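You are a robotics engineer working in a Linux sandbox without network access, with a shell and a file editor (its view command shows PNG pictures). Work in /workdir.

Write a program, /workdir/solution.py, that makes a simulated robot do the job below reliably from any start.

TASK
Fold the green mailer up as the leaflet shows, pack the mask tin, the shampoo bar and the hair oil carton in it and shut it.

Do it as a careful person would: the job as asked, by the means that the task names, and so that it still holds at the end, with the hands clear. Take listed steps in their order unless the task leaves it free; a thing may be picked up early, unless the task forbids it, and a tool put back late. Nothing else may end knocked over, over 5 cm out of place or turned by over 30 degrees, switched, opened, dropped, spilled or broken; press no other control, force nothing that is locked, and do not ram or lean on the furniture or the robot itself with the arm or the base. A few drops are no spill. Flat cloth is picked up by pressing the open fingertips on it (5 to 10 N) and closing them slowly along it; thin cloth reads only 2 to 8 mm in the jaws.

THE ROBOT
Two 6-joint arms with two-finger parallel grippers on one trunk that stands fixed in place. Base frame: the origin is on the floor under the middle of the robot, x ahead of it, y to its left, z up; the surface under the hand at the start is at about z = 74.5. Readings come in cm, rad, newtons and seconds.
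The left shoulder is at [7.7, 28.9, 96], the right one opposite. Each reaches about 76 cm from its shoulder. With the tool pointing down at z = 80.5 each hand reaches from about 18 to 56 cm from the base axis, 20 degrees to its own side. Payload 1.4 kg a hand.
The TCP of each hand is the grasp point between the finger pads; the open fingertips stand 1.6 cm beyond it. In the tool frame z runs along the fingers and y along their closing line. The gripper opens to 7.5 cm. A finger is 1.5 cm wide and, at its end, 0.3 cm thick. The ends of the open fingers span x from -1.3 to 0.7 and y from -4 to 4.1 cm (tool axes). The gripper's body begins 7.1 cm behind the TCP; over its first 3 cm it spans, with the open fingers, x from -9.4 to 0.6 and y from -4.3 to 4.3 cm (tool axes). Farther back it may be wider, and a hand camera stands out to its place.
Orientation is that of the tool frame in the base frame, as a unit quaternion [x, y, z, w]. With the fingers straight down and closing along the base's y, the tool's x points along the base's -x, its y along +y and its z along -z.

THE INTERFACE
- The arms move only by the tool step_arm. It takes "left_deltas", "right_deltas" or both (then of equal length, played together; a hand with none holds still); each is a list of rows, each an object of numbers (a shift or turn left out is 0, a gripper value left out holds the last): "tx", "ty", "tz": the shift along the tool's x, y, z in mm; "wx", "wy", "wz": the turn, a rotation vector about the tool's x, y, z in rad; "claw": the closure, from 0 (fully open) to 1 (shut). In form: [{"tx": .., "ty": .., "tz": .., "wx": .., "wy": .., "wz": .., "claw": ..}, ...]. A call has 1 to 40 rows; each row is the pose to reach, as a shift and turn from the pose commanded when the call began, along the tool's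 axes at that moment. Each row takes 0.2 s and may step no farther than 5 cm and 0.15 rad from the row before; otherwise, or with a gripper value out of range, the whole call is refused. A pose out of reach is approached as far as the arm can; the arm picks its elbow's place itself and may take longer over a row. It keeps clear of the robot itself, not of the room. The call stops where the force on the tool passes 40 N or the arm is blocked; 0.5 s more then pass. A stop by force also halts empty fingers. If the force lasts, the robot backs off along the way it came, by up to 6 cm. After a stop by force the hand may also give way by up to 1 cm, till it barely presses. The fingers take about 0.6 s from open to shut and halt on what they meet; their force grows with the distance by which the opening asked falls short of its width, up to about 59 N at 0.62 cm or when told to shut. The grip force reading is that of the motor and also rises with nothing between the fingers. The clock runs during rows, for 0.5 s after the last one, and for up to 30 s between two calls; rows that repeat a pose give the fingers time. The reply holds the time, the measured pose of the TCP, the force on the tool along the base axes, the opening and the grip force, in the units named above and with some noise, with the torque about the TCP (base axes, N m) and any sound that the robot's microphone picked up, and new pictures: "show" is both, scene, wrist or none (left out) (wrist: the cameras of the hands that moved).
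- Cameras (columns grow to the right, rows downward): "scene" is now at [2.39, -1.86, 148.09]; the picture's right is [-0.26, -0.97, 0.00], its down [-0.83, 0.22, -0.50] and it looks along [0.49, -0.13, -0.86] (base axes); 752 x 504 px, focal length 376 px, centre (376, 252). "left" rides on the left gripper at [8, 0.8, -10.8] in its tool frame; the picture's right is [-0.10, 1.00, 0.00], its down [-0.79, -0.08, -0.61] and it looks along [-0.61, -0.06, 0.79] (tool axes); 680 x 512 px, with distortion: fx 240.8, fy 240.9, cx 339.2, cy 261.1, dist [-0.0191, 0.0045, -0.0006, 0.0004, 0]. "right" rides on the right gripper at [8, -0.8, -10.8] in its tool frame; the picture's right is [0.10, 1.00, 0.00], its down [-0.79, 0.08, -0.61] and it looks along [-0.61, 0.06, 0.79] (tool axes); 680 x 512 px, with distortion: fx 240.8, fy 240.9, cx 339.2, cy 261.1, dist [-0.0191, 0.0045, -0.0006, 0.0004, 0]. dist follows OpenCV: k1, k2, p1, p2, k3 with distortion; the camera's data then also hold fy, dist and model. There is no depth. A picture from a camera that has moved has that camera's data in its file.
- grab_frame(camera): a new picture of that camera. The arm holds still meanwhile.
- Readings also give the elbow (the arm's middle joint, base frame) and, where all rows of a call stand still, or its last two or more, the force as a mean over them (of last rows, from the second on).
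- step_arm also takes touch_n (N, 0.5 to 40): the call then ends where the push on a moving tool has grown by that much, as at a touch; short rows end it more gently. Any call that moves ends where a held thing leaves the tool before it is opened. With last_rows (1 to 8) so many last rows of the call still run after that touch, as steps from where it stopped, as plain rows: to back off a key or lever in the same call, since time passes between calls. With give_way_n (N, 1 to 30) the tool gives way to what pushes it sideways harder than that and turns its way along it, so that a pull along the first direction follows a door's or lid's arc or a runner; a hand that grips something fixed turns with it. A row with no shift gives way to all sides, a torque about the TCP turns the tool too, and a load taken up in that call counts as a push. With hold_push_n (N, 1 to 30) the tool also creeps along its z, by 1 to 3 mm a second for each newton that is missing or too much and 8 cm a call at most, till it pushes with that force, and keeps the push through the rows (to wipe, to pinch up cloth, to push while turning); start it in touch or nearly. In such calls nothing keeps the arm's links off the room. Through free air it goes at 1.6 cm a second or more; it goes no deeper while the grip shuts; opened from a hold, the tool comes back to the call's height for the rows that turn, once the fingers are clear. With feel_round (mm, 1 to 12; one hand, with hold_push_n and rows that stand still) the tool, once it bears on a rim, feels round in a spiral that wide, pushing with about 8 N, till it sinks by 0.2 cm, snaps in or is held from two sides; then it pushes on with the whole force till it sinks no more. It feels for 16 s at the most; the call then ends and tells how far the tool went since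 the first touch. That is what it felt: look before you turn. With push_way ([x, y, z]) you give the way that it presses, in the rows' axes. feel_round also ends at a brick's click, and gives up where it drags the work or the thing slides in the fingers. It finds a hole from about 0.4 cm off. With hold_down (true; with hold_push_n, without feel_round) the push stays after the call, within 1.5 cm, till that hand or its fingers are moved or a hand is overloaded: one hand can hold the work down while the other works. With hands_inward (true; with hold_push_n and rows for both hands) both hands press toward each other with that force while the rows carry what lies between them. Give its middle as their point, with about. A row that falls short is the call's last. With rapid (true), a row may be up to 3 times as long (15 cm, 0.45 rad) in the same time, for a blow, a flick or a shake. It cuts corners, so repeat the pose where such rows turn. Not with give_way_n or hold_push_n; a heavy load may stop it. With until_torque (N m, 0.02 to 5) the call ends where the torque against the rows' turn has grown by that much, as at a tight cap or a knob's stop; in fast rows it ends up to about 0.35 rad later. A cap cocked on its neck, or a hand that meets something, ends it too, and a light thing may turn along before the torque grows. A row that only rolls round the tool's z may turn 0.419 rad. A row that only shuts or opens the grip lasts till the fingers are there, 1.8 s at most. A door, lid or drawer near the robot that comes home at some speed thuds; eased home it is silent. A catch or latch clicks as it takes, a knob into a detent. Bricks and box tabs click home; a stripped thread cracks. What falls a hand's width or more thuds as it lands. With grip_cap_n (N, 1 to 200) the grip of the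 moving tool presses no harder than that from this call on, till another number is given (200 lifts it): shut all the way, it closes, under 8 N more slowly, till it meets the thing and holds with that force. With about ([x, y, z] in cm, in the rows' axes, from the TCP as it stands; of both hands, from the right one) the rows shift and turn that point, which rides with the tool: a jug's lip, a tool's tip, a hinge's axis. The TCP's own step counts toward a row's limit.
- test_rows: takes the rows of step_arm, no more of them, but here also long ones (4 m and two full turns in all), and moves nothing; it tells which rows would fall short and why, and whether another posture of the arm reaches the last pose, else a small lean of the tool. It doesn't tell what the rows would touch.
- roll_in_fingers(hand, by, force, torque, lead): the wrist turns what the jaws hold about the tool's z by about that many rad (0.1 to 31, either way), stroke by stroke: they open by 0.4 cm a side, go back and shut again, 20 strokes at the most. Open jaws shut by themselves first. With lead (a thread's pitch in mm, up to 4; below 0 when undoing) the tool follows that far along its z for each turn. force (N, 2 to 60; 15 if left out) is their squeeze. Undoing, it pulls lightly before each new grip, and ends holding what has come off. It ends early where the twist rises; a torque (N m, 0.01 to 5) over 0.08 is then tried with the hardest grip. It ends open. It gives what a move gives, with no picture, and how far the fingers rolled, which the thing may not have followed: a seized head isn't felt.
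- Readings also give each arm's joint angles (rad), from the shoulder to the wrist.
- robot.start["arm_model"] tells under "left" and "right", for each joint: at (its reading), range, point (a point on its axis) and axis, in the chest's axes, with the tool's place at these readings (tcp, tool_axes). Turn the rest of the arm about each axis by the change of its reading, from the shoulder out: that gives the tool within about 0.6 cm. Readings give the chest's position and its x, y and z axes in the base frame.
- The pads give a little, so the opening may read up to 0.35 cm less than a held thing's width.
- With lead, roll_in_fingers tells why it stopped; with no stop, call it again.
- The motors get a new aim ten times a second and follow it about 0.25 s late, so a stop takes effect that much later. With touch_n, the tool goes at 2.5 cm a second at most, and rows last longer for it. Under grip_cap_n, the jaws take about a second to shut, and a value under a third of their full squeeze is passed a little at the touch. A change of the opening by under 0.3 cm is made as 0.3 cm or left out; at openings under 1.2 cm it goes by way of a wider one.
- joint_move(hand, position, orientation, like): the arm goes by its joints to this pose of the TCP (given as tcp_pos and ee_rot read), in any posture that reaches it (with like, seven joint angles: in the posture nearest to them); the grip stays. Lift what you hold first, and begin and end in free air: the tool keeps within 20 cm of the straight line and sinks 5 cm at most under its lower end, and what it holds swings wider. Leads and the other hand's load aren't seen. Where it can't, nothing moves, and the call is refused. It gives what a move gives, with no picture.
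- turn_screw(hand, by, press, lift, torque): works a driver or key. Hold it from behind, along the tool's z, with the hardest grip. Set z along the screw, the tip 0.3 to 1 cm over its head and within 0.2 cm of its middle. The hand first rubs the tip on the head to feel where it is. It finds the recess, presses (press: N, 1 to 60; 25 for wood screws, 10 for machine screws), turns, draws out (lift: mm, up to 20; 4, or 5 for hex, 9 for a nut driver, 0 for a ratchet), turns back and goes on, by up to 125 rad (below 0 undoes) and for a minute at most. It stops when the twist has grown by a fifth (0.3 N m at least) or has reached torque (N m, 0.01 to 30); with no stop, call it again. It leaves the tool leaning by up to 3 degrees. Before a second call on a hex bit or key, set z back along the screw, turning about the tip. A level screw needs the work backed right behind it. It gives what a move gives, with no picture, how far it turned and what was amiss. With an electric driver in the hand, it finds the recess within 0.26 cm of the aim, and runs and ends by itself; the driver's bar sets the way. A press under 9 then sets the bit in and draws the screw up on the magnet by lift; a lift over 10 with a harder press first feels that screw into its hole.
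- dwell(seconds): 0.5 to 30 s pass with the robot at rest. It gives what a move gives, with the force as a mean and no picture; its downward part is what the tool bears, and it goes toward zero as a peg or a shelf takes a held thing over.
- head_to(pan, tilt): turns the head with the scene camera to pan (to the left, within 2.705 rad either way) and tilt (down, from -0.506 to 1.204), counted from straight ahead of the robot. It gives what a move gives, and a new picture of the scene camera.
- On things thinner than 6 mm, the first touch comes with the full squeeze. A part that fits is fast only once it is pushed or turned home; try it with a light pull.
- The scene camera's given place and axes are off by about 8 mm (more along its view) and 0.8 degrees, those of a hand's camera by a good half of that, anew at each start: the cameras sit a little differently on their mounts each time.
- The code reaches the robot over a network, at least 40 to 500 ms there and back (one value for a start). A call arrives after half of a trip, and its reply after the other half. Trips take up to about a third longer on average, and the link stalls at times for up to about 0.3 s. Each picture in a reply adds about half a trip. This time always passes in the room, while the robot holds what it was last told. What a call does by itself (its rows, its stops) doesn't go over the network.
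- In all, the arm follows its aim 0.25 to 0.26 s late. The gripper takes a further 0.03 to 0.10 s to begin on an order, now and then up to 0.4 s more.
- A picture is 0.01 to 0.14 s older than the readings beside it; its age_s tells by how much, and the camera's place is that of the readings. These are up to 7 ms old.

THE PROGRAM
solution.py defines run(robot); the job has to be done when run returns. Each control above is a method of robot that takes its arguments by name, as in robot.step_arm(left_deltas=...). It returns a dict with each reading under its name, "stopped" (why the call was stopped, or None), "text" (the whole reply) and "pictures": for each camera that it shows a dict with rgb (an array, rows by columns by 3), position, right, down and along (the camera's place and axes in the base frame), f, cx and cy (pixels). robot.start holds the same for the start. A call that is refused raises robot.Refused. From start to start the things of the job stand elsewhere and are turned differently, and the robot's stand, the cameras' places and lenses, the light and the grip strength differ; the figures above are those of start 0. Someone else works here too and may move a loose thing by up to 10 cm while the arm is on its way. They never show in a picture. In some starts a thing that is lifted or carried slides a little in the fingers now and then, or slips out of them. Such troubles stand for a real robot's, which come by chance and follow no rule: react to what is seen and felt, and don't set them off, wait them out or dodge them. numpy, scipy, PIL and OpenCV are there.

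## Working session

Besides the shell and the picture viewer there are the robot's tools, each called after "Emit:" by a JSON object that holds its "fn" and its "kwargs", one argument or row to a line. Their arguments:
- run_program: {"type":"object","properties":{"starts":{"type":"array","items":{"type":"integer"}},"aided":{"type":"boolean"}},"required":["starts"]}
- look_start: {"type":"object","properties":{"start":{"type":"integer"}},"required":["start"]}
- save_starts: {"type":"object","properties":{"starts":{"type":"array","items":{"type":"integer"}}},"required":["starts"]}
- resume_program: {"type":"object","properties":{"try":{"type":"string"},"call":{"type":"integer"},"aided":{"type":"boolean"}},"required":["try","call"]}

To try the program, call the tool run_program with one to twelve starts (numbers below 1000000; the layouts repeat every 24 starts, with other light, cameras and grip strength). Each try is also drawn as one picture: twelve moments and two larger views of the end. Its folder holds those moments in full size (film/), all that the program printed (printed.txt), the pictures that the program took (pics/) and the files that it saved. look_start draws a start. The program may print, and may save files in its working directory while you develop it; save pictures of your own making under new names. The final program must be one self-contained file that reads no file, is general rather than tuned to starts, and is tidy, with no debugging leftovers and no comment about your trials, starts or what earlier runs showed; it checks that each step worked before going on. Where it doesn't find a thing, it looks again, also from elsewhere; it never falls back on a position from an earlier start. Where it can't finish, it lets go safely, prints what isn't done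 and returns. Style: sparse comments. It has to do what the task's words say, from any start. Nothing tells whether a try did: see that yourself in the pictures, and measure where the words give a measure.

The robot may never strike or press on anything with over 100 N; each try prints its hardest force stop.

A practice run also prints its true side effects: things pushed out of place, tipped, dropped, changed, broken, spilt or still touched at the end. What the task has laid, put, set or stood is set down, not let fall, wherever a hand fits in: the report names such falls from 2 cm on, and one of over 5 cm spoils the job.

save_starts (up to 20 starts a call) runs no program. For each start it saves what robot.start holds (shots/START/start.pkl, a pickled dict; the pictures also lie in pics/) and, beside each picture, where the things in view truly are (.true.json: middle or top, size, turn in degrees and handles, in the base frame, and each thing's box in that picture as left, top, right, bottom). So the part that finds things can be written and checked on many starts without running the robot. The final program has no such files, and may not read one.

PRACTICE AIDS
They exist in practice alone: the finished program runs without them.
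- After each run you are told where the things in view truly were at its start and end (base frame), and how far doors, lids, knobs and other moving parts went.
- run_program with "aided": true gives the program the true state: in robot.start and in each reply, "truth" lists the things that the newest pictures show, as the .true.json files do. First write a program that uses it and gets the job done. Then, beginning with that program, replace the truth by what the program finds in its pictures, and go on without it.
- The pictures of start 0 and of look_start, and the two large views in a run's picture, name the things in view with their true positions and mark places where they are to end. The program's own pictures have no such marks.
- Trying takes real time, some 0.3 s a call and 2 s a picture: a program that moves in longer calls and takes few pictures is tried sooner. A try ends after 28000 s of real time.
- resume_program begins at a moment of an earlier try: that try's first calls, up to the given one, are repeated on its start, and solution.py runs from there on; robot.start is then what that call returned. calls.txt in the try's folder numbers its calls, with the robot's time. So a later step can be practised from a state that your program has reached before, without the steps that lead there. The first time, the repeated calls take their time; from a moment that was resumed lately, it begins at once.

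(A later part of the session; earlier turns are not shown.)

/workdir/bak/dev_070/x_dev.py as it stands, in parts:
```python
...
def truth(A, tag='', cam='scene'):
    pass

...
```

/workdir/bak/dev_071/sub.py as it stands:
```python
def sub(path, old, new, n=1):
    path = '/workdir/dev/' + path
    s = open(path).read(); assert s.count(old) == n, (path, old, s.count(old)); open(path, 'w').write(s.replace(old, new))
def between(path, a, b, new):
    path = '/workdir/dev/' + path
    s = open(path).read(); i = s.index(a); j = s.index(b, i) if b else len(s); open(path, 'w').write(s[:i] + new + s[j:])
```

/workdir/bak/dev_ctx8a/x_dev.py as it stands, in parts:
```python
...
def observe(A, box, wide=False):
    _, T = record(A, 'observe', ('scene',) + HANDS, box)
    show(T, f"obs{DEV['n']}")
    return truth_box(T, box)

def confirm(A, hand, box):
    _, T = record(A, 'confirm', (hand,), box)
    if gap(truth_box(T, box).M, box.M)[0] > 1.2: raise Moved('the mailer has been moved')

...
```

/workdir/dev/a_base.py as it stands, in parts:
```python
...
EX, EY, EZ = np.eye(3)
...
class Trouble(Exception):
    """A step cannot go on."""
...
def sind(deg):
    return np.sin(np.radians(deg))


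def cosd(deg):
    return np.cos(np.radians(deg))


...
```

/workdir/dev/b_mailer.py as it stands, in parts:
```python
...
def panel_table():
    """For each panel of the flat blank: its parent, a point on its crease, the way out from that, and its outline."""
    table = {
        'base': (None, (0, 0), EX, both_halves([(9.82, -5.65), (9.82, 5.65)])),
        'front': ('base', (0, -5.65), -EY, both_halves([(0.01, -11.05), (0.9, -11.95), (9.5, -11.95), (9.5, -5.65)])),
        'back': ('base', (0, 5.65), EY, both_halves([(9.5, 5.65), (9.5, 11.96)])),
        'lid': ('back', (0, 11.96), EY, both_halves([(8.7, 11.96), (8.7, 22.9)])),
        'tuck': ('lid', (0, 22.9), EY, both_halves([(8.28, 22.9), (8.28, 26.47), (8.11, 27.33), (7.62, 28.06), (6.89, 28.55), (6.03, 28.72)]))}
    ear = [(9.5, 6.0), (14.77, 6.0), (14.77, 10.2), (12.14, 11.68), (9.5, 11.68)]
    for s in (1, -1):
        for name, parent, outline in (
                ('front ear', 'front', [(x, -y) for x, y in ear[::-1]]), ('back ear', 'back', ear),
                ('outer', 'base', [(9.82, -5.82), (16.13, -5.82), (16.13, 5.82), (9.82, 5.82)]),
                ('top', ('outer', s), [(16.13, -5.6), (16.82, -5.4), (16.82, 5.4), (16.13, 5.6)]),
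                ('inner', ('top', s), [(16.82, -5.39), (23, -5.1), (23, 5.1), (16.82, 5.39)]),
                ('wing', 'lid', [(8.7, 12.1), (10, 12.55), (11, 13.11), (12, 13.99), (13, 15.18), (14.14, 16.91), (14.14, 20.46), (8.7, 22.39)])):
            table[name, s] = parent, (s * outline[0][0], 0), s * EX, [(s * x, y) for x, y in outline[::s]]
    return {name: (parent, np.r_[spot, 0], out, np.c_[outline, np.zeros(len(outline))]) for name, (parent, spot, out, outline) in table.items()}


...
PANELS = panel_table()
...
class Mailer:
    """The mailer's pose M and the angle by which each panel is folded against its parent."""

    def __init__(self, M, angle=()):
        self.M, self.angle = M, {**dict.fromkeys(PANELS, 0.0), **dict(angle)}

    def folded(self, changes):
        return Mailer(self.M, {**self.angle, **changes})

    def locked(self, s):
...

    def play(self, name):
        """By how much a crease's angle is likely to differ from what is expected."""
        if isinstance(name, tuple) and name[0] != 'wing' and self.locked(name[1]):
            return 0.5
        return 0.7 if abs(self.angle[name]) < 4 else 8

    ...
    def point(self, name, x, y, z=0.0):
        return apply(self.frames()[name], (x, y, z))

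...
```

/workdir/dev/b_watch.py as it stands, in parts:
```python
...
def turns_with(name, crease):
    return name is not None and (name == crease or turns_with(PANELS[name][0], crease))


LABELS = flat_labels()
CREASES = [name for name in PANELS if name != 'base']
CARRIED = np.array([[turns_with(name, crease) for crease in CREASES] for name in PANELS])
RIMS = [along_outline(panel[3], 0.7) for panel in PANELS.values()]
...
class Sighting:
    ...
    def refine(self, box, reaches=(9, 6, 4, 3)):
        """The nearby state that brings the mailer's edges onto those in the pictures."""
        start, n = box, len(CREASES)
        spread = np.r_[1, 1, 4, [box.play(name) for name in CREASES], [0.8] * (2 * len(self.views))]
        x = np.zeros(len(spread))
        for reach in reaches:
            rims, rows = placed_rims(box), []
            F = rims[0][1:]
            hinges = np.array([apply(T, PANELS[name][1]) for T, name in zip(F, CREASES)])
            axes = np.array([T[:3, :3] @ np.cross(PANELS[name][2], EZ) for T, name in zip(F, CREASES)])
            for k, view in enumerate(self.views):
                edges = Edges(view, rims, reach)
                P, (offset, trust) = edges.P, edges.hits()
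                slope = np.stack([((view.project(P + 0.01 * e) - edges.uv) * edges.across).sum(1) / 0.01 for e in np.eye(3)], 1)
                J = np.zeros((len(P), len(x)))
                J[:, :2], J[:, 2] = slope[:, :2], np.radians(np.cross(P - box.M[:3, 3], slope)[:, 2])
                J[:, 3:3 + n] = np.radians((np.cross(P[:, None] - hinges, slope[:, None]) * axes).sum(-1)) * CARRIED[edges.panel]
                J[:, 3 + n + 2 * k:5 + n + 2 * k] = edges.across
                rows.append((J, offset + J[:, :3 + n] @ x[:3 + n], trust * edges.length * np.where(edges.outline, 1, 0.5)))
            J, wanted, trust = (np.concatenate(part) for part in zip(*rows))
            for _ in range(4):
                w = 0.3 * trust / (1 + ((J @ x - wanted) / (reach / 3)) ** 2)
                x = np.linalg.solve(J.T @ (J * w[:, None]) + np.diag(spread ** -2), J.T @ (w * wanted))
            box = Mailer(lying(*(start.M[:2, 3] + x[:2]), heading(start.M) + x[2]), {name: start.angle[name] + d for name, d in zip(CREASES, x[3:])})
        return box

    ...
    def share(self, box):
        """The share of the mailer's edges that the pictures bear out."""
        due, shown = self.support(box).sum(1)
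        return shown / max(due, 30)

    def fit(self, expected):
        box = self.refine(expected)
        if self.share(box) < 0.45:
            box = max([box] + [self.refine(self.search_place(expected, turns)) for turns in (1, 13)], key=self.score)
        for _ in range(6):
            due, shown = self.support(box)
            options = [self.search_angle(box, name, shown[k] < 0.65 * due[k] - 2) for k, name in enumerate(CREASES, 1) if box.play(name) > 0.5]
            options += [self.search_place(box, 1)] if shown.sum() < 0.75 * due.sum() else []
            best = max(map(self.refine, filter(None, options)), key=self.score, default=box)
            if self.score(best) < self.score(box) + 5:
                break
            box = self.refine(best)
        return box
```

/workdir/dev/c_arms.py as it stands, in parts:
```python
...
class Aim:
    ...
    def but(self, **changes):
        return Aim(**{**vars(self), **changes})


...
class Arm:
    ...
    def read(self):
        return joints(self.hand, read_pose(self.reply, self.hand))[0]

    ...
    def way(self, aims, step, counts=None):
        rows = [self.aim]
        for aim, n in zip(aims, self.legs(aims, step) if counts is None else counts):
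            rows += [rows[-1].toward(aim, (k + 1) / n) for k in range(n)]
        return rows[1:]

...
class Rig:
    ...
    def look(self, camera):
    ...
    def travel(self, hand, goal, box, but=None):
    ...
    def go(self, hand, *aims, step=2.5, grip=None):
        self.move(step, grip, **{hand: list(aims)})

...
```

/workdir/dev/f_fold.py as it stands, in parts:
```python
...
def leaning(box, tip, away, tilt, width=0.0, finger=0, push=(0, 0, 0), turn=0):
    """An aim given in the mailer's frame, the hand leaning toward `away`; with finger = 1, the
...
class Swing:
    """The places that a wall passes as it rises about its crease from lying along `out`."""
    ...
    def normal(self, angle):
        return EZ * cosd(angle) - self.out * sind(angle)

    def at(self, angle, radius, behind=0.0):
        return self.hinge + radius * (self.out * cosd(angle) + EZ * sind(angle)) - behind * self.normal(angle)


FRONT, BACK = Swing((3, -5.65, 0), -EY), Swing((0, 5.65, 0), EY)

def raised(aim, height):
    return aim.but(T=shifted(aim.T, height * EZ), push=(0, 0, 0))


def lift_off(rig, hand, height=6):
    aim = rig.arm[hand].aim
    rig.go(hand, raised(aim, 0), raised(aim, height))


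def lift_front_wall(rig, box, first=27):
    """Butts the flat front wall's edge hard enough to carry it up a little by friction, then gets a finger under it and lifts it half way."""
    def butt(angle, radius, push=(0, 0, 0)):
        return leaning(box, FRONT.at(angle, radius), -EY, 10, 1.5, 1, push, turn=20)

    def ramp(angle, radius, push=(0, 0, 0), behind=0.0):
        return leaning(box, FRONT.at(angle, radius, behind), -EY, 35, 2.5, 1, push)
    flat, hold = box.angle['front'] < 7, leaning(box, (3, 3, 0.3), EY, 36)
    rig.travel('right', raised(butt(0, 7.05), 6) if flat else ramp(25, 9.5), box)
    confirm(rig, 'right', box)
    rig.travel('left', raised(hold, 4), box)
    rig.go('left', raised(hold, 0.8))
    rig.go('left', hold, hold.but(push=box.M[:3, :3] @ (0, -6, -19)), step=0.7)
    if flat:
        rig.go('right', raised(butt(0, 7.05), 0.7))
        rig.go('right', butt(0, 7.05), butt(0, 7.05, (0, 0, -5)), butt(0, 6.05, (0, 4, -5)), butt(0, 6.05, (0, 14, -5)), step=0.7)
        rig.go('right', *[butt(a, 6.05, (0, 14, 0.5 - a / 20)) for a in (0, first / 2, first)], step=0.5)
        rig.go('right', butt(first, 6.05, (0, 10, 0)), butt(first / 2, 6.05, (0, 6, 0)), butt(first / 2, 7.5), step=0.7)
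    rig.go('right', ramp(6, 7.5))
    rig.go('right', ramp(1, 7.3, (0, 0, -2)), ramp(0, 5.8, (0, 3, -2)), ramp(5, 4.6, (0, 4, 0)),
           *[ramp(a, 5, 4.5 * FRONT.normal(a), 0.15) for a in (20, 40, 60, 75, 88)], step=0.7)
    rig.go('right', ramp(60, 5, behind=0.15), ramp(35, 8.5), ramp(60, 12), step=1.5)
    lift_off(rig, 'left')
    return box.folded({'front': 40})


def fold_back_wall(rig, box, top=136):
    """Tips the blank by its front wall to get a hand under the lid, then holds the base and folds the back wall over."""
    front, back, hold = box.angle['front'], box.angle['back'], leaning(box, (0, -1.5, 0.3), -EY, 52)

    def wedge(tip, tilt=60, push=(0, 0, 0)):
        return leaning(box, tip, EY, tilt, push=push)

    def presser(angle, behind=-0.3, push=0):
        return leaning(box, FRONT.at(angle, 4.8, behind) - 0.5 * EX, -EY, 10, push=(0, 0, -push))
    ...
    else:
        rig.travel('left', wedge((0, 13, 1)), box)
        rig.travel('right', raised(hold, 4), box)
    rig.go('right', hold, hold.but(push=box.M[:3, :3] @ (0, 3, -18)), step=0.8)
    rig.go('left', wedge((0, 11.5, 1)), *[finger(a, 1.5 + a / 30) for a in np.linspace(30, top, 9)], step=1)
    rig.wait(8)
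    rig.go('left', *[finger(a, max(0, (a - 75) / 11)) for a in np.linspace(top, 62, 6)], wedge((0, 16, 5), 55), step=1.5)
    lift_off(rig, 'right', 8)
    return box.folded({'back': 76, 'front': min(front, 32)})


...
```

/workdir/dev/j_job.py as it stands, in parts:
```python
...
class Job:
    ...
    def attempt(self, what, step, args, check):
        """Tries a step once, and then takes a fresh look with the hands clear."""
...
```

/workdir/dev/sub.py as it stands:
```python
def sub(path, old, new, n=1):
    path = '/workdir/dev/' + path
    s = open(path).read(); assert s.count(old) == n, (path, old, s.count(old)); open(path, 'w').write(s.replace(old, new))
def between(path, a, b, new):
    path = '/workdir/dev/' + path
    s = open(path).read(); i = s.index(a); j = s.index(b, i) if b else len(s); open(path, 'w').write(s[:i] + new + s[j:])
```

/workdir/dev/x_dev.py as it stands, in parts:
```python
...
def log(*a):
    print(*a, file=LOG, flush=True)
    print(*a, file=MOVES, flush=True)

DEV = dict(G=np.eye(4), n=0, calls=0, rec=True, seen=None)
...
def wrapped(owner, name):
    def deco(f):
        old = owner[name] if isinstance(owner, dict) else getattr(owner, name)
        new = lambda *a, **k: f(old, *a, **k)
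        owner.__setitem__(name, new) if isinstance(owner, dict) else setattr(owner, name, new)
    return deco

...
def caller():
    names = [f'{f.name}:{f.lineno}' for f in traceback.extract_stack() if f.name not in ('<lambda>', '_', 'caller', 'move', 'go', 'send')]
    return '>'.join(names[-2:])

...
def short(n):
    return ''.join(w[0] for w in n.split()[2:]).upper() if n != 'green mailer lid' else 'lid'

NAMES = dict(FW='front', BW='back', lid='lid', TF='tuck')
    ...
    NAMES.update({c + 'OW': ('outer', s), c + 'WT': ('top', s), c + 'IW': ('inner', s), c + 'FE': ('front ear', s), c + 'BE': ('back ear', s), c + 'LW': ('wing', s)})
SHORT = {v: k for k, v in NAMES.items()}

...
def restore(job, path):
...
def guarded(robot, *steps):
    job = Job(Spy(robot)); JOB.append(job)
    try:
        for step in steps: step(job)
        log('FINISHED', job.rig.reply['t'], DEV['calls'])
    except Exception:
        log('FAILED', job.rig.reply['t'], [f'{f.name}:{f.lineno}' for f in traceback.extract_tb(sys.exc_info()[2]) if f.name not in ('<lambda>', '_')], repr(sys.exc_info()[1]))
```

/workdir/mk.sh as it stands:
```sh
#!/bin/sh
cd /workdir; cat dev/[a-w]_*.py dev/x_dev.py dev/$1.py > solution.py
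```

```bash
cd /workdir && python3 - <<'EOF'
exec(open('dev/sub.py').read())
between('f_fold.py', "def lift_front_wall(", "def fold_back_wall(", '''def bear_down(rig, hand, box, aim, push):
    rig.go(hand, raised(aim, 1.5))
    rig.go(hand, aim, aim.but(push=box.M[:3, :3] @ push), step=0.7)


def prise_up(rig, box, top=30, force=10):
    """Butts the flat front wall's edge and carries it up by friction, until the back crease keeps a bend."""
    def butt(angle, radius, push=0, lift=0.0):
        push = push * (EY * cosd(angle) - EZ * sind(angle)) + lift * BASE.normal(angle)
        return leaning(box, BASE.at(angle, radius), -EY, 10, 1.5, 1, push, turn=20)
    rig.go('right', raised(butt(0, 18.35), 0.7))
    rig.go('right', butt(0, 18.35), butt(0, 18.35, 0, -5), butt(0, 17.35, 4, -5), butt(0, 17.35, force, -5), step=0.7)
    rig.go('right', *[butt(a, 17.35, force, 1) for a in np.linspace(0, top, 4)], step=0.7)
    rig.go('right', butt(top / 2, 17.35, force / 2), butt(top / 2, 19), step=0.7)


def lift_front_wall(rig, box):
    """Gets a finger under the front wall, which rises when the bent back wall is pressed flat, and lifts it half way."""
    def ramp(angle, radius, push=(0, 0, 0), behind=0.0):
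        return leaning(box, FRONT.at(angle, radius, behind), -EY, 35, 2.5, 1, push)
    on_back, on_base = (leaning(box, (3, y, 0.3), EY, 36) for y in (10, 3))
    rig.travel('right', raised(ramp(0, 9), 4), box)
    confirm(rig, 'right', box)
    if box.angle['front'] < 7:
        rig.travel('left', raised(on_back, 5), box)
        bear_down(rig, 'left', box, on_back, (0, -3, -18))
        if box.angle['back'] < 6:
            prise_up(rig, box)
    rig.go('right', ramp(4, 8.5))
    rig.go('right', ramp(1, 7.3, (0, 0, -2)), ramp(1, 5.3, (0, 1, -2)), step=0.7)
    if box.angle['front'] < 7:
        lift_off(rig, 'left', 3)
    else:
        rig.travel('left', raised(on_base, 4), box)
    bear_down(rig, 'left', box, on_base, (0, -3, -19))
    rig.go('right', ramp(5, 4.6, (0, 4, 0)), *[ramp(a, 5, 4.5 * FRONT.normal(a), 0.15) for a in (20, 40, 60, 75, 88)], step=0.7)
    rig.go('right', ramp(60, 5, behind=0.15), ramp(35, 8.5), ramp(60, 12), step=1.5)
    lift_off(rig, 'left')
    return box.folded({'front': 40, 'back': max(box.angle['back'], 12)})


''')
sub('f_fold.py', "FRONT, BACK = Swing((3, -5.65, 0), -EY), Swing((0, 5.65, 0), EY)", "FRONT, BASE, BACK = Swing((3, -5.65, 0), -EY), Swing((3, 5.65, 0), -EY), Swing((0, 5.65, 0), EY)")
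EOF
cat >> dev/x_dev.py <<'EOF'

def peeking(*names):
    @wrapped(Rig, 'send')
    def _(old, self, ways, grip):
        old(self, ways, grip)
        if DEV.get('peek') and 'travel' not in caller():
            self.robot.truth = {}
            self.look('scene')
            log('      peek', {short(n): t['now'] for n, t in self.robot.truth.items() if 'now' in t and short(n) in names})
    DEV['peek'] = True
EOF
cat > dev/e2.py <<'EOF'


def exp(job):
    restore(job, '071_start44/cp_208')
    peeking('FW', 'BW', 'lid')
    job.attempt('lift', lift_front_wall, (), None)
    DEV['peek'] = False
    job.attempt('back', fold_back_wall, (), None)

def run(robot):
    guarded(robot, exp)
EOF
./mk.sh e2
```

```text
(no output)
```

Emit:
{"fn": "resume_program", "kwargs": {
  "try": "071_start44",
  "call": 208,
  "aided": true
}}

```text
start 44: the program ran to its end; ended at 598 s after 54 calls; force stops 0; side effects: none; picture: runs/072_start44/film.png
truly, at the start (base frame, cm): green mailer middle [45.3, -9.3, 74.6], turned -178.0 degrees; mask tin middle [45.7, -48.8, 75.7], turned -178.0 degrees; green mailer inside top [45.3, -9.7, 74.8], turned -178.0 degrees; shampoo bar middle [52.6, 21.5, 75.5], turned 30.0 degrees; hair oil carton middle [36.5, 28.7, 75.6], turned 93.0 degrees; green mailer right back ear middle [33.7, -18.4, 74.6], turned to 0.0 degrees (shut 90.0, open 0.0); green mailer right lid wing middle [35.0, -27.2, 74.6], turned to 0.0 degrees (shut 90.0, open 0.0); green mailer right outer wall middle [32.3, -9.8, 74.6], turned to -0.0 degrees (shut 90.0, open 0.0); green mailer back wall middle [45.6, -18.1, 74.6], turned to -0.0 degrees (shut 90.0, open 0.0); green mailer right wall top middle [28.8, -10.0, 74.6], turned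 to 0.0 degrees (shut 90.0, open 0.0); green mailer right inner wall middle [25.4, -10.1, 74.6], turned to 0.0 degrees (shut 90.0, open 0.0); green mailer lid middle [46.0, -26.7, 74.6], turned to -0.0 degrees (shut 90.0, open 0.0); green mailer right front ear middle [32.9, -1.1, 74.6], turned to -0.0 degrees (shut 90.0, open 0.0); green mailer front wall middle [44.9, -0.5, 74.6], turned to 0.0 degrees (shut 90.0, open 0.0); green mailer tuck flap middle [46.4, -35.0, 74.6], turned to -0.0 degrees (shut 90.0, open 0.0); green mailer left back ear middle [57.6, -17.4, 74.6], turned to 0.0 degrees (shut 90.0, open 0.0)
truly, at the end (base frame, cm): green mailer middle [40.8, -11.0, 74.6], turned -2.0 degrees; mask tin middle [45.7, -48.8, 75.7], turned -178.0 degrees; green mailer inside top [40.8, -10.6, 74.8], turned -2.0 degrees; shampoo bar middle [59.3, 27.6, 75.5], turned 89.0 degrees; hair oil carton middle [47.7, 42.7, 75.6], turned 108.0 degrees; green mailer tuck flap middle [41.6, 10.8, 86.0], turned to 0.4 degrees (shut 90.0, open 0.0); green mailer left front ear middle [28.5, -19.3, 74.7], turned to 0.5 degrees (shut 90.0, open 0.0); green mailer left lid wing middle [30.3, 5.0, 80.5], turned to 0.1 degrees (shut 90.0, open 0.0); green mailer front wall middle [40.5, -19.8, 74.7], turned to 0.8 degrees (shut 90.0, open 0.0); green mailer lid middle [41.4, 4.6, 80.5], turned to 20.5 degrees (shut 90.0, open 0.0); green mailer left outer wall middle [27.8, -10.6, 74.7], turned to 0.6 degrees (shut 90.0, open 0.0); green mailer left wall top middle [24.3, -10.5, 74.7], turned to -0.2 degrees (shut 90.0, open 0.0); green mailer left inner wall middle [20.9, -10.3, 74.7], turned to -0.2 degrees (shut 90.0, open 0.0); green mailer right front ear middle [52.5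, -20.1, 74.7], turned to 0.5 degrees (shut 90.0, open 0.0); green mailer left back ear middle [29.1, -2.2, 75.7], turned to 0.2 degrees (shut 90.0, open 0.0); green mailer right lid wing middle [52.4, 4.3, 80.5], turned to 0.3 degrees (shut 90.0, open 0.0)
truly, parts that move: green mailer right back ear turns from 90 (shut) to 0 (open) degrees: 0 at the start, 0 to 0.2 on the way, 0.2 at the end; green mailer right lid wing turns from 90 (shut) to 0 (open) degrees: 0 at the start, 0 to 0.3 on the way, 0.3 at the end; green mailer right outer wall turns from 90 (shut) to 0 (open) degrees: -0 at the start, -0 to 0.7 on the way, 0.7 at the end; green mailer back wall turns from 90 (shut) to 0 (open) degrees: -0 at the start, -0 to 45.1 on the way, 20.7 at the end; green mailer right wall top turns from 90 (shut) to 0 (open) degrees: 0 at the start, -0.2 to 0 on the way, -0.2 at the end; green mailer right inner wall turns from 90 (shut) to 0 (open) degrees: 0 at the start, 0 to 0.2 on the way, 0.2 at the end; green mailer lid turns from 90 (shut) to 0 (open) degrees: -0 at the start, -0 to 41.6 on the way, 20.5 at the end; green mailer right front ear turns from 90 (shut) to 0 (open) degrees: -0 at the start, -0 to 0.5 on the way, 0.5 at the end
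```

```bash
cd /workdir && grep -v "travel\|park" runs/072_start44/moves.txt | sed 's/logged:[0-9]*>//; s/lift_front_wall/lfw/' | cut -c1-150
```

```text
== lift 469.8 cp 208
  212 479.1 lfw:1262>bear_down:1238 l 2 [45.3  3.6 76.4] err [-0.1 -0.2 -0. ] F [0. 0. 0.] read [ 1. -0.  1.] w 0.0
      peek {'BW': -0.0, 'lid': 0.0, 'FW': 0.1}
  214 483.3 lfw:1262>bear_down:1239 l 15 [45.3  3.6 75. ] err [-0.  -0.2 -0.1] F [  0.  -2. -17.] read [-0.  2. 19.] w 0.0
      peek {'BW': -0.0, 'lid': 0.0, 'FW': 0.1}
  216 485.4 lfw:1264>prise_up:1247 r 5 [ 44.2 -18.4  75.5] err [-0.  -0.2  0.1] F [ 0.  0. -1.] read [-5.  0. -0.] w 1.5
      peek {'BW': -0.0, 'FW': 0.1, 'lid': 0.0}
  218 489.7 lfw:1264>prise_up:1248 r 14 [ 44.5 -18.1  74.6] err [ 0.  -0.1 -0.2] F [ 0. 10. -4.] read [ 4. -9.  4.] w 1.58
      peek {'BW': -0.0, 'FW': 0.0, 'lid': 0.1}
  220 493.9 lfw:1264>prise_up:1249 r 15 [ 44.6 -15.8  83.3] err [-0.  -0.3 -0.3] F [ 0.  9. -2.] read [-0. -9.  2.] w 1.56
      peek {'BW': 25.3, 'FW': 8.1, 'lid': 0.4}
  222 498.3 lfw:1264>prise_up:1250 r 16 [ 44.4 -19.1  79.6] err [-0.2 -0.  -0.1] F [0. 0. 1.] read [1. 1. 0.] w 1.5
      peek {'BW': 6.0, 'FW': 1.0, 'lid': 0.4}
  224 500.4 lfw:1265 r 5 [ 44.4 -20.1  75.5] err [-0.1 -0.1 -0.1] F [-0. -0.  0.] read [-0. -0.  1.] w 2.5
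      peek {'BW': 6.0, 'FW': 1.0, 'lid': 0.4}
  226 502.7 lfw:1266 r 6 [ 44.5 -17.4  74.7] err [-0.2 -2.7 -0.2] F [  1.   9. -10.] read [ -1. -11.   8.] w 2.4
      peek {'BW': 4.8, 'FW': 0.5, 'lid': 0.4}
  228 505.0 lfw:1268>lift_off:1234 l 6 [45.3  3.6 78. ] err [0.1 0.  0. ] F [-0. -0. -0.] read [ 1. -1. -1.] w 0.0
      peek {'BW': 5.0, 'FW': 0.5, 'lid': 0.4}
  230 506.6 lfw:1271>bear_down:1238 l 3 [45.  -3.4 76.4] err [0.2 0.1 0.1] F [-0. -0. -0.] read [-6.  2.  2.] w 0.0
      peek {'FW': 0.5, 'BW': 5.0, 'lid': 0.4}
  232 511.5 lfw:1271>bear_down:1239 l 18 [45.  -3.4 75. ] err [-0.1 -0.3 -0.1] F [  0.  -2. -18.] read [ 3.  2. 20.] w 0.0
      peek {'FW': 0.5, 'BW': 5.2, 'lid': 0.3}
  234 516.4 lfw:1272 r 18 [ 44.7 -12.4  79.6] err [-0.   1.9  1.1] F [ 0.  0. -1.] read [ 0. -0. -0.] w 2.5
      peek {'BW': 5.2, 'FW': 0.5, 'lid': 0.3}
  236 519.9 lfw:1273 r 12 [ 44.5 -18.1  85. ] err [-0.1  0.1 -0. ] F [ 0. -0. -0.] read [-6. -0. -1.] w 2.5
      peek {'BW': 5.2, 'FW': 0.5, 'lid': 0.3}
  238 522.4 lfw:1274>lift_off:1234 l 7 [45.  -3.4 81. ] err [-0.3 -0.2  0.2] F [0. 1. 0.] read [ 5. -2. -1.] w 0.0
      peek {'BW': 5.7, 'FW': 0.4, 'lid': 0.0}
      obs18 q0.94 [41.9 -3.6] 0 FW=15/0 BW=-1/6
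== back 530.0 cp 244
  249 552.2 fold_back_wall:1294 r 12 [ 44.5 -14.   75. ] err [-0.1 -0.1 -0.3] F [ 0. -0. -7.] read [0. 1. 8.] w 0.0
  250 555.0 fold_back_wall:1295 l 10 [41.8 13.4 75.6] err [0.6 1.4 0.4] F [ 0. -9. -4.] read [ 3. 10.  2.] w 0.0
  251 557.6 fold_back_wall:1296 r 9 [ 44.5 -11.   80. ] err [-0.1  0.  -0. ] F [ 0.  0. -0.] read [ 0.  0. -1.] w 0.0
  252 559.8 fold_back_wall:1297 r 7 [41.9 -5.1 79. ] err [-0.1  0.1 -0.1] F [-0. -1.  0.] read [0. 1. 1.] w 0.0
  253 563.9 fold_back_wall:1301 r 16 [41.9 -5.1 75. ] err [-0.1  0.1 -0.2] F [  1.   3. -18.] read [ 0. -2. 18.] w 0.0
  254 569.9 fold_back_wall:1302 l 25 [41.9 -1.3 78.6] err [ 0.2  1.6 -0.2] F [ 0. -9. -7.] read [ 0. 10.  9.] w 0.0
  256 582.9 fold_back_wall:1304 l 17 [41.8 12.4 79.6] err [ 0.  -0.  -0.1] F [ 0. -0.  0.] read [-3. -1. -0.] w 0.0
  257 585.2 fold_back_wall:1305>lift_off:1234 r 8 [41.9 -5.1 83. ] err [ 0.1 -0.1  0.1] F [ 0.  0. -1.] read [ 2.  1. -2.] w 0.0
      obs19 q0.89 [ 42.2 -10.2] -2 FW=0 BW=32 lid=1/20
FINISHED 596.9 262
```

```bash
cd /workdir
python3 - <<'EOF'
exec(open('dev/sub.py').read())
between('f_fold.py', "def prise_up(", "def fold_back_wall(", '''def prise_up(rig, box, top=37, force=10):
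    """Butts the flat front wall's edge and carries it up by friction, until the back crease keeps a bend."""
    def butt(angle, radius, push=0, lift=0):
        push = push * (EY * cosd(angle) - EZ * sind(angle)) + lift * BASE.normal(angle)
        return leaning(box, BASE.at(angle, radius), -EY, 10, 1.5, 1, push, turn=20)
    rig.go('right', raised(butt(0, 18.35), 0.7))
    rig.go('right', butt(0, 18.35), butt(0, 18.35, 0, -5), butt(0, 17.35, 4, -5), butt(0, 17.35, force, -5), step=0.7)
    rig.go('right', *[butt(a, 17.35, force, 1) for a in np.linspace(0, top, 5)], step=0.7)
    rig.go('right', butt(top - 10, 17.35, force / 2), butt(top - 20, 17.35, 2), butt(top - 20, 20), step=0.7)
    return box.folded({'back': 11})


def lift_front_wall(rig, box):
    """Tips the blank by pressing its bent back wall flat, gets a finger under the front wall and lifts that half way."""
    def ramp(tip, width=2.5, push=(0, 0, 0)):
        return leaning(box, tip, -EY, 35, width, 1, push)
    on_back, on_base = (leaning(box, (3, y, 0.3), EY, 36) for y in (10, 3))
    rig.travel('right', ramp(FRONT.at(20, 10)), box)
    confirm(rig, 'right', box)
    rig.travel('left', raised(on_back, 5), box)
    bear_down(rig, 'left', box, on_back, (0, -3, -18))
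    if box.angle['back'] + box.angle['front'] / 3 < 7:
        box = prise_up(rig, box)
    box = observe(rig, box.folded({'base': box.angle['back']}))
    edge = box.point('front', 3, -11.95)
    if edge[2] < 1.2:
        raise Trouble('the front wall has not risen')
    tip = edge + (0, 1.3, -min(1.7, edge[2] - 0.4))
    rig.go('right', ramp(tip - 3.5 * EY, 6), ramp(tip, 6), step=1.2)
    lift_off(rig, 'left', 4)
    bear_down(rig, 'left', box, on_base, (0, -3, -19))
    rig.go('right', *[ramp(FRONT.at(a, 5, 0.15), push=4.5 * FRONT.normal(a)) for a in (30, 45, 60, 75, 88)], step=0.7)
    rig.go('right', ramp(FRONT.at(60, 5, 0.15)), ramp(FRONT.at(35, 8.5)), ramp(FRONT.at(60, 12)), step=1.5)
    lift_off(rig, 'left')
    return box.folded({'front': 40})


''')
sub('f_fold.py', "return box.folded({'back': 76, 'front': min(front, 32)})", "return box.folded({'base': 0, 'back': 76, 'front': min(front, 32)})")
sub('b_mailer.py', "'base': (None, (0, 0), EX,", "'base': (None, (0, 5.65), -EY,")
sub('b_mailer.py', '''    """The mailer's pose M and the angle by which each panel is folded against its parent."""''', '''    """The mailer's pose M and the angle by which each panel is folded against its parent (the base: tipped off the table)."""''')
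sub('b_mailer.py', '''    def play(self, name):
        """By how much a crease's angle is likely to differ from what is expected."""
''', '''    def restings(self):
        """The ways in which it may have come to rest: on its base or, while the back wall is low, tipped onto its lid."""
        tipped = [self.folded({'base': a, 'back': a}) for a in (6, 12, 18) if self.angle['back'] < 40]
        return [self.folded({'base': 0})] + tipped

    def play(self, name):
        """By how much a crease's angle is likely to differ from what is expected."""
        if name == 'base' and self.angle[name] < 4:
            return 0.02
''')
sub('b_watch.py', """CREASES = [name for name in PANELS if name != 'base']
CARRIED = np.array([[turns_with(name, crease) for crease in CREASES] for name in PANELS])""", """CARRIED = np.array([[turns_with(name, crease) for crease in PANELS] for name in PANELS])""")
sub('b_watch.py', "F = rims[0][1:]", "F = rims[0]")
sub('b_watch.py', "for k, name in enumerate(CREASES, 1) if box.play(name) > 0.5]", "for k, name in enumerate(PANELS) if k and box.play(name) > 0.5]")
s = open('dev/b_watch.py').read().replace('CREASES', 'PANELS'); open('dev/b_watch.py', 'w').write(s)
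sub('b_watch.py', """        box = self.refine(expected)
        if self.share(box) < 0.45:""", """        box = max(map(self.refine, expected.restings()), key=self.score)
        if self.share(box) < 0.45:""")
sub('x_dev.py', "SHORT = {v: k for k, v in NAMES.items()}", "SHORT = {'base': 'tip', **{v: k for k, v in NAMES.items()}}")
sub('recs.py', "SHORT = {v: k for k, v in NAMES.items()}", "SHORT = {'base': 'tip', **{v: k for k, v in NAMES.items()}}\nCREASES = list(PANELS)[1:]")
sub('e2.py', "    job.attempt('back', fold_back_wall, (), None)\n", "    job.attempt('back', fold_back_wall, (), None)\n    job.attempt('front', stand_front_wall, (), None)\n")
EOF
./mk.sh e2
```

```text
(no output)
```

Emit:
{"fn": "resume_program", "kwargs": {
  "try": "071_start44",
  "call": 208,
  "aided": true
}}

```text
start 44: the program ran to its end; ended at 637 s after 66 calls; force stops 0; side effects: none; picture: runs/073_start44/film.png
truly, at the start (base frame, cm): green mailer middle [45.3, -9.3, 74.6], turned -178.0 degrees; mask tin middle [45.7, -48.8, 75.7], turned -178.0 degrees; green mailer inside top [45.3, -9.7, 74.8], turned -178.0 degrees; shampoo bar middle [52.6, 21.5, 75.5], turned 30.0 degrees; hair oil carton middle [36.5, 28.7, 75.6], turned 93.0 degrees; green mailer right back ear middle [33.7, -18.4, 74.6], turned to 0.0 degrees (shut 90.0, open 0.0); green mailer right lid wing middle [35.0, -27.2, 74.6], turned to 0.0 degrees (shut 90.0, open 0.0); green mailer right outer wall middle [32.3, -9.8, 74.6], turned to -0.0 degrees (shut 90.0, open 0.0); green mailer back wall middle [45.6, -18.1, 74.6], turned to -0.0 degrees (shut 90.0, open 0.0); green mailer right wall top middle [28.8, -10.0, 74.6], turned to 0.0 degrees (shut 90.0, open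 0.0); green mailer right inner wall middle [25.4, -10.1, 74.6], turned to 0.0 degrees (shut 90.0, open 0.0); green mailer lid middle [46.0, -26.7, 74.6], turned to -0.0 degrees (shut 90.0, open 0.0); green mailer right front ear middle [32.9, -1.1, 74.6], turned to -0.0 degrees (shut 90.0, open 0.0); green mailer front wall middle [44.9, -0.5, 74.6], turned to 0.0 degrees (shut 90.0, open 0.0); green mailer tuck flap middle [46.4, -35.0, 74.6], turned to -0.0 degrees (shut 90.0, open 0.0); green mailer left back ear middle [57.6, -17.4, 74.6], turned to 0.0 degrees (shut 90.0, open 0.0)
truly, at the end (base frame, cm): green mailer middle [40.8, -7.5, 74.6], turned -2.0 degrees; mask tin middle [45.7, -48.8, 75.7], turned -178.0 degrees; green mailer inside top [40.8, -7.1, 74.8], turned -2.0 degrees; shampoo bar middle [59.3, 27.6, 75.5], turned 89.0 degrees; hair oil carton middle [47.7, 42.7, 75.6], turned 108.0 degrees; green mailer tuck flap middle [41.3, 3.9, 93.9], turned to 0.5 degrees (shut 90.0, open 0.0); green mailer left front ear middle [28.5, -14.2, 77.3], turned to 0.1 degrees (shut 90.0, open 0.0); green mailer left lid wing middle [30.2, 2.0, 86.0], turned to 0.1 degrees (shut 90.0, open 0.0); green mailer front wall middle [40.5, -14.8, 77.3], turned to 59.6 degrees (shut 90.0, open 0.0); green mailer lid middle [41.2, 1.6, 85.9], turned to 0.4 degrees (shut 90.0, open 0.0); green mailer left outer wall middle [27.8, -7.0, 74.7], turned to 0.1 degrees (shut 90.0, open 0.0); green mailer left wall top middle [24.3, -6.9, 74.7], turned to -0.0 degrees (shut 90.0, open 0.0); green mailer right front ear middle [52.5, -15.2, 77.3], turned to 0.0 degrees (shut 90.0, open 0.0); green mailer left inner wall middle [20.9, -6.7, 74.7], turned to 0.0 degrees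 (shut 90.0, open 0.0); green mailer left back ear middle [29.1, -0.5, 77.5], turned to -1.3 degrees (shut 90.0, open 0.0); green mailer right lid wing middle [52.2, 1.1, 86.0], turned to 0.3 degrees (shut 90.0, open 0.0)
truly, parts that move: green mailer right back ear turns from 90 (shut) to 0 (open) degrees: 0 at the start, -1.6 to 0.1 on the way, -1.3 at the end; green mailer right lid wing turns from 90 (shut) to 0 (open) degrees: 0 at the start, 0 to 0.3 on the way, 0.3 at the end; green mailer right outer wall turns from 90 (shut) to 0 (open) degrees: -0 at the start, -0 to 0.8 on the way, 0.1 at the end; green mailer back wall turns from 90 (shut) to 0 (open) degrees: -0 at the start, -0 to 135.2 on the way, 72.8 at the end; green mailer right wall top turns from 90 (shut) to 0 (open) degrees: 0 at the start, -0.2 to 0 on the way, -0.2 at the end; green mailer right inner wall turns from 90 (shut) to 0 (open) degrees: 0 at the start, 0 to 0.2 on the way, 0.2 at the end; green mailer lid turns from 90 (shut) to 0 (open) degrees: -0 at the start, -0.2 to 6 on the way, 0.4 at the end; green mailer right front ear turns from 90 (shut) to 0 (open) degrees: -0 at the start, -0 to 0.1 on the way, 0 at the end
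```

```bash
cd /workdir && grep -v "travel\|park\|lift_off" runs/073_start44/moves.txt | sed 's/logged:[0-9]*>//; s/lift_front_wall/lfw/; s/read .* w/w/' | cut -c1-130 | awk '/peek/{printf " %s", $0; next}{printf "\n%s", $0}' | tr -s ' '
```

```text
== lift 469.8 cp 208
 212 479.4 lfw:1268>bear_down:1244 l 2 [45.3 3.6 76.4] err [0.2 0.1 0. ] F [-0. -0. 0.] w 0.0 peek {'BW': -0.0, 'lid': 0.0, 'FW': 0.1}
 214 483.6 lfw:1268>bear_down:1245 l 15 [45.3 3.6 75. ] err [-0. -0.2 -0.2] F [ 0. -2. -17.] w 0.0 peek {'BW': -0.0, 'lid': 0.1, 'FW': 0.1}
 216 485.7 lfw:1270>prise_up:1253 r 5 [ 44.2 -18.4 75.5] err [ 0. -0.1 0.1] F [ 0. 0. -1.] w 1.5 peek {'BW': -0.0, 'FW': 0.1, 'lid': 0.1}
 218 489.7 lfw:1270>prise_up:1254 r 14 [ 44.5 -18.1 74.6] err [ 0.1 -0. -0.2] F [ 0. 10. -4.] w 1.58 peek {'BW': -0.0, 'FW': -0.0, 'lid': 0.1}
 220 494.8 lfw:1270>prise_up:1255 r 19 [ 44.6 -14.6 85.1] err [ 0.1 -0.4 -0.5] F [ 0. 9. -2.] w 1.56 peek {'BW': 31.9, 'FW': 8.1, 'lid': 0.4}
 222 500.1 lfw:1270>prise_up:1256 r 19 [ 44.4 -19.9 80.5] err [-0.2 -0.2 -0.1] F [0. 0. 1.] w 1.5 peek {'BW': 6.3, 'lid': 0.4, 'FW': 0.3}
 obs18 q0.95 [42. -6.4] -2 tip=7 BW=7
 227 506.9 lfw:1276 r 11 [ 44.6 -15.2 76.3] err [-0.4 0.1 -0.1] F [ 0. -0. 0.] w 6.02 peek {'FW': 0.3, 'BW': 6.3, 'lid': 0.4} peek {'FW': 0.3, 'BW': 6.8, 'lid': 0.4}
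 231 510.9 lfw:1278>bear_down:1244 l 3 [45. -3.4 76.4] err [-0. -0.3 0.2] F [ 0. -0. -0.] w 0.0 peek {'FW': 0.3, 'BW': 6.8, 'lid': 0.4}
 233 515.9 lfw:1278>bear_down:1245 l 18 [45. -3.4 75. ] err [ 0.1 -0.3 -0.1] F [ 0. -2. -18.] w 0.0 peek {'FW': 9.7, 'BW': 7.5, 'lid': -0.1}
 235 519.6 lfw:1279 r 13 [ 44.8 -12.5 79.6] err [-0.1 -0.5 -0.3] F [0. 5. 1.] w 2.52 peek {'FW': 77.9, 'BW': 7.7, 'lid': -0.2}
 237 523.3 lfw:1280 r 12 [ 44.5 -18.2 85. ] err [-0.1 0.1 -0.1] F [-0. -1. 1.] w 2.48 peek {'BW': 7.7, 'FW': 37.9, 'lid': -0.2} peek {'BW': 7.8, 'FW': 37.9, 'lid': -0.1}
 obs19 q0.92 [41.9 -6.3] -2 FW=38
== back 534.1 cp 245
 250 554.3 fold_back_wall:1301 r 15 [ 44.1 -16.8 75. ] err [-0. -0.1 -0.3] F [ 0. -0. -7.] w 0.0
 251 557.1 fold_back_wall:1302 l 10 [42.5 10.7 75.6] err [-0. -0.1 -0. ] F [ 0. -0. -0.] w 0.0
 252 560.4 fold_back_wall:1303 r 11 [ 44.3 -11.5 80.3] err [-0.2 -0.1 -0.2] F [0. 0. 0.] w 0.0
 253 562.5 fold_back_wall:1304 r 7 [41.9 -7.8 79. ] err [-0. -0.2 -0. ] F [ 0. 1. -0.] w 0.0
 254 566.8 fold_back_wall:1308 r 16 [41.9 -7.8 75. ] err [-0.1 0.2 -0.2] F [ 1. 2. -18.] w 0.0
 255 573.1 fold_back_wall:1309 l 26 [42. -4.1 78.6] err [ 0. -0.4 -0.3] F [-0. -2. -3.] w 0.0
 257 586.3 fold_back_wall:1311 l 17 [42.5 9.7 79.6] err [ 0. 0. -0.] F [ 0. -0. -0.] w 0.0
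 obs20 q0.87 [42. -6.5] -2 tip=-0 FW=29 BW=77
== front 600.4 cp 263
 266 612.9 stand_front_wall:1330 r 4 [ 38.7 -13.9 76.4] err [0. 0. 0.] F [ 0. 0. -0.] w 4.0
 267 615.5 stand_front_wall:1331 r 8 [ 38.7 -13.4 76.8] err [-0. -0.1 -0.1] F [ 0. 0. -4.] w 0.36
 268 619.5 stand_front_wall:1332 r 15 [ 38.8 -11.4 77.2] err [-0. -0.1 -0.2] F [ 0. 0. -6.] w 0.36
 270 631.3 stand_front_wall:1334 r 20 [ 38.6 -16.2 82.6] err [-0.1 -0.1 -0. ] F [-0. -0. 0.] w 2.98
 obs21 q0.96 [42.2 -6.7] -3 FW=60 BW=73
FINISHED 635.5 274
```

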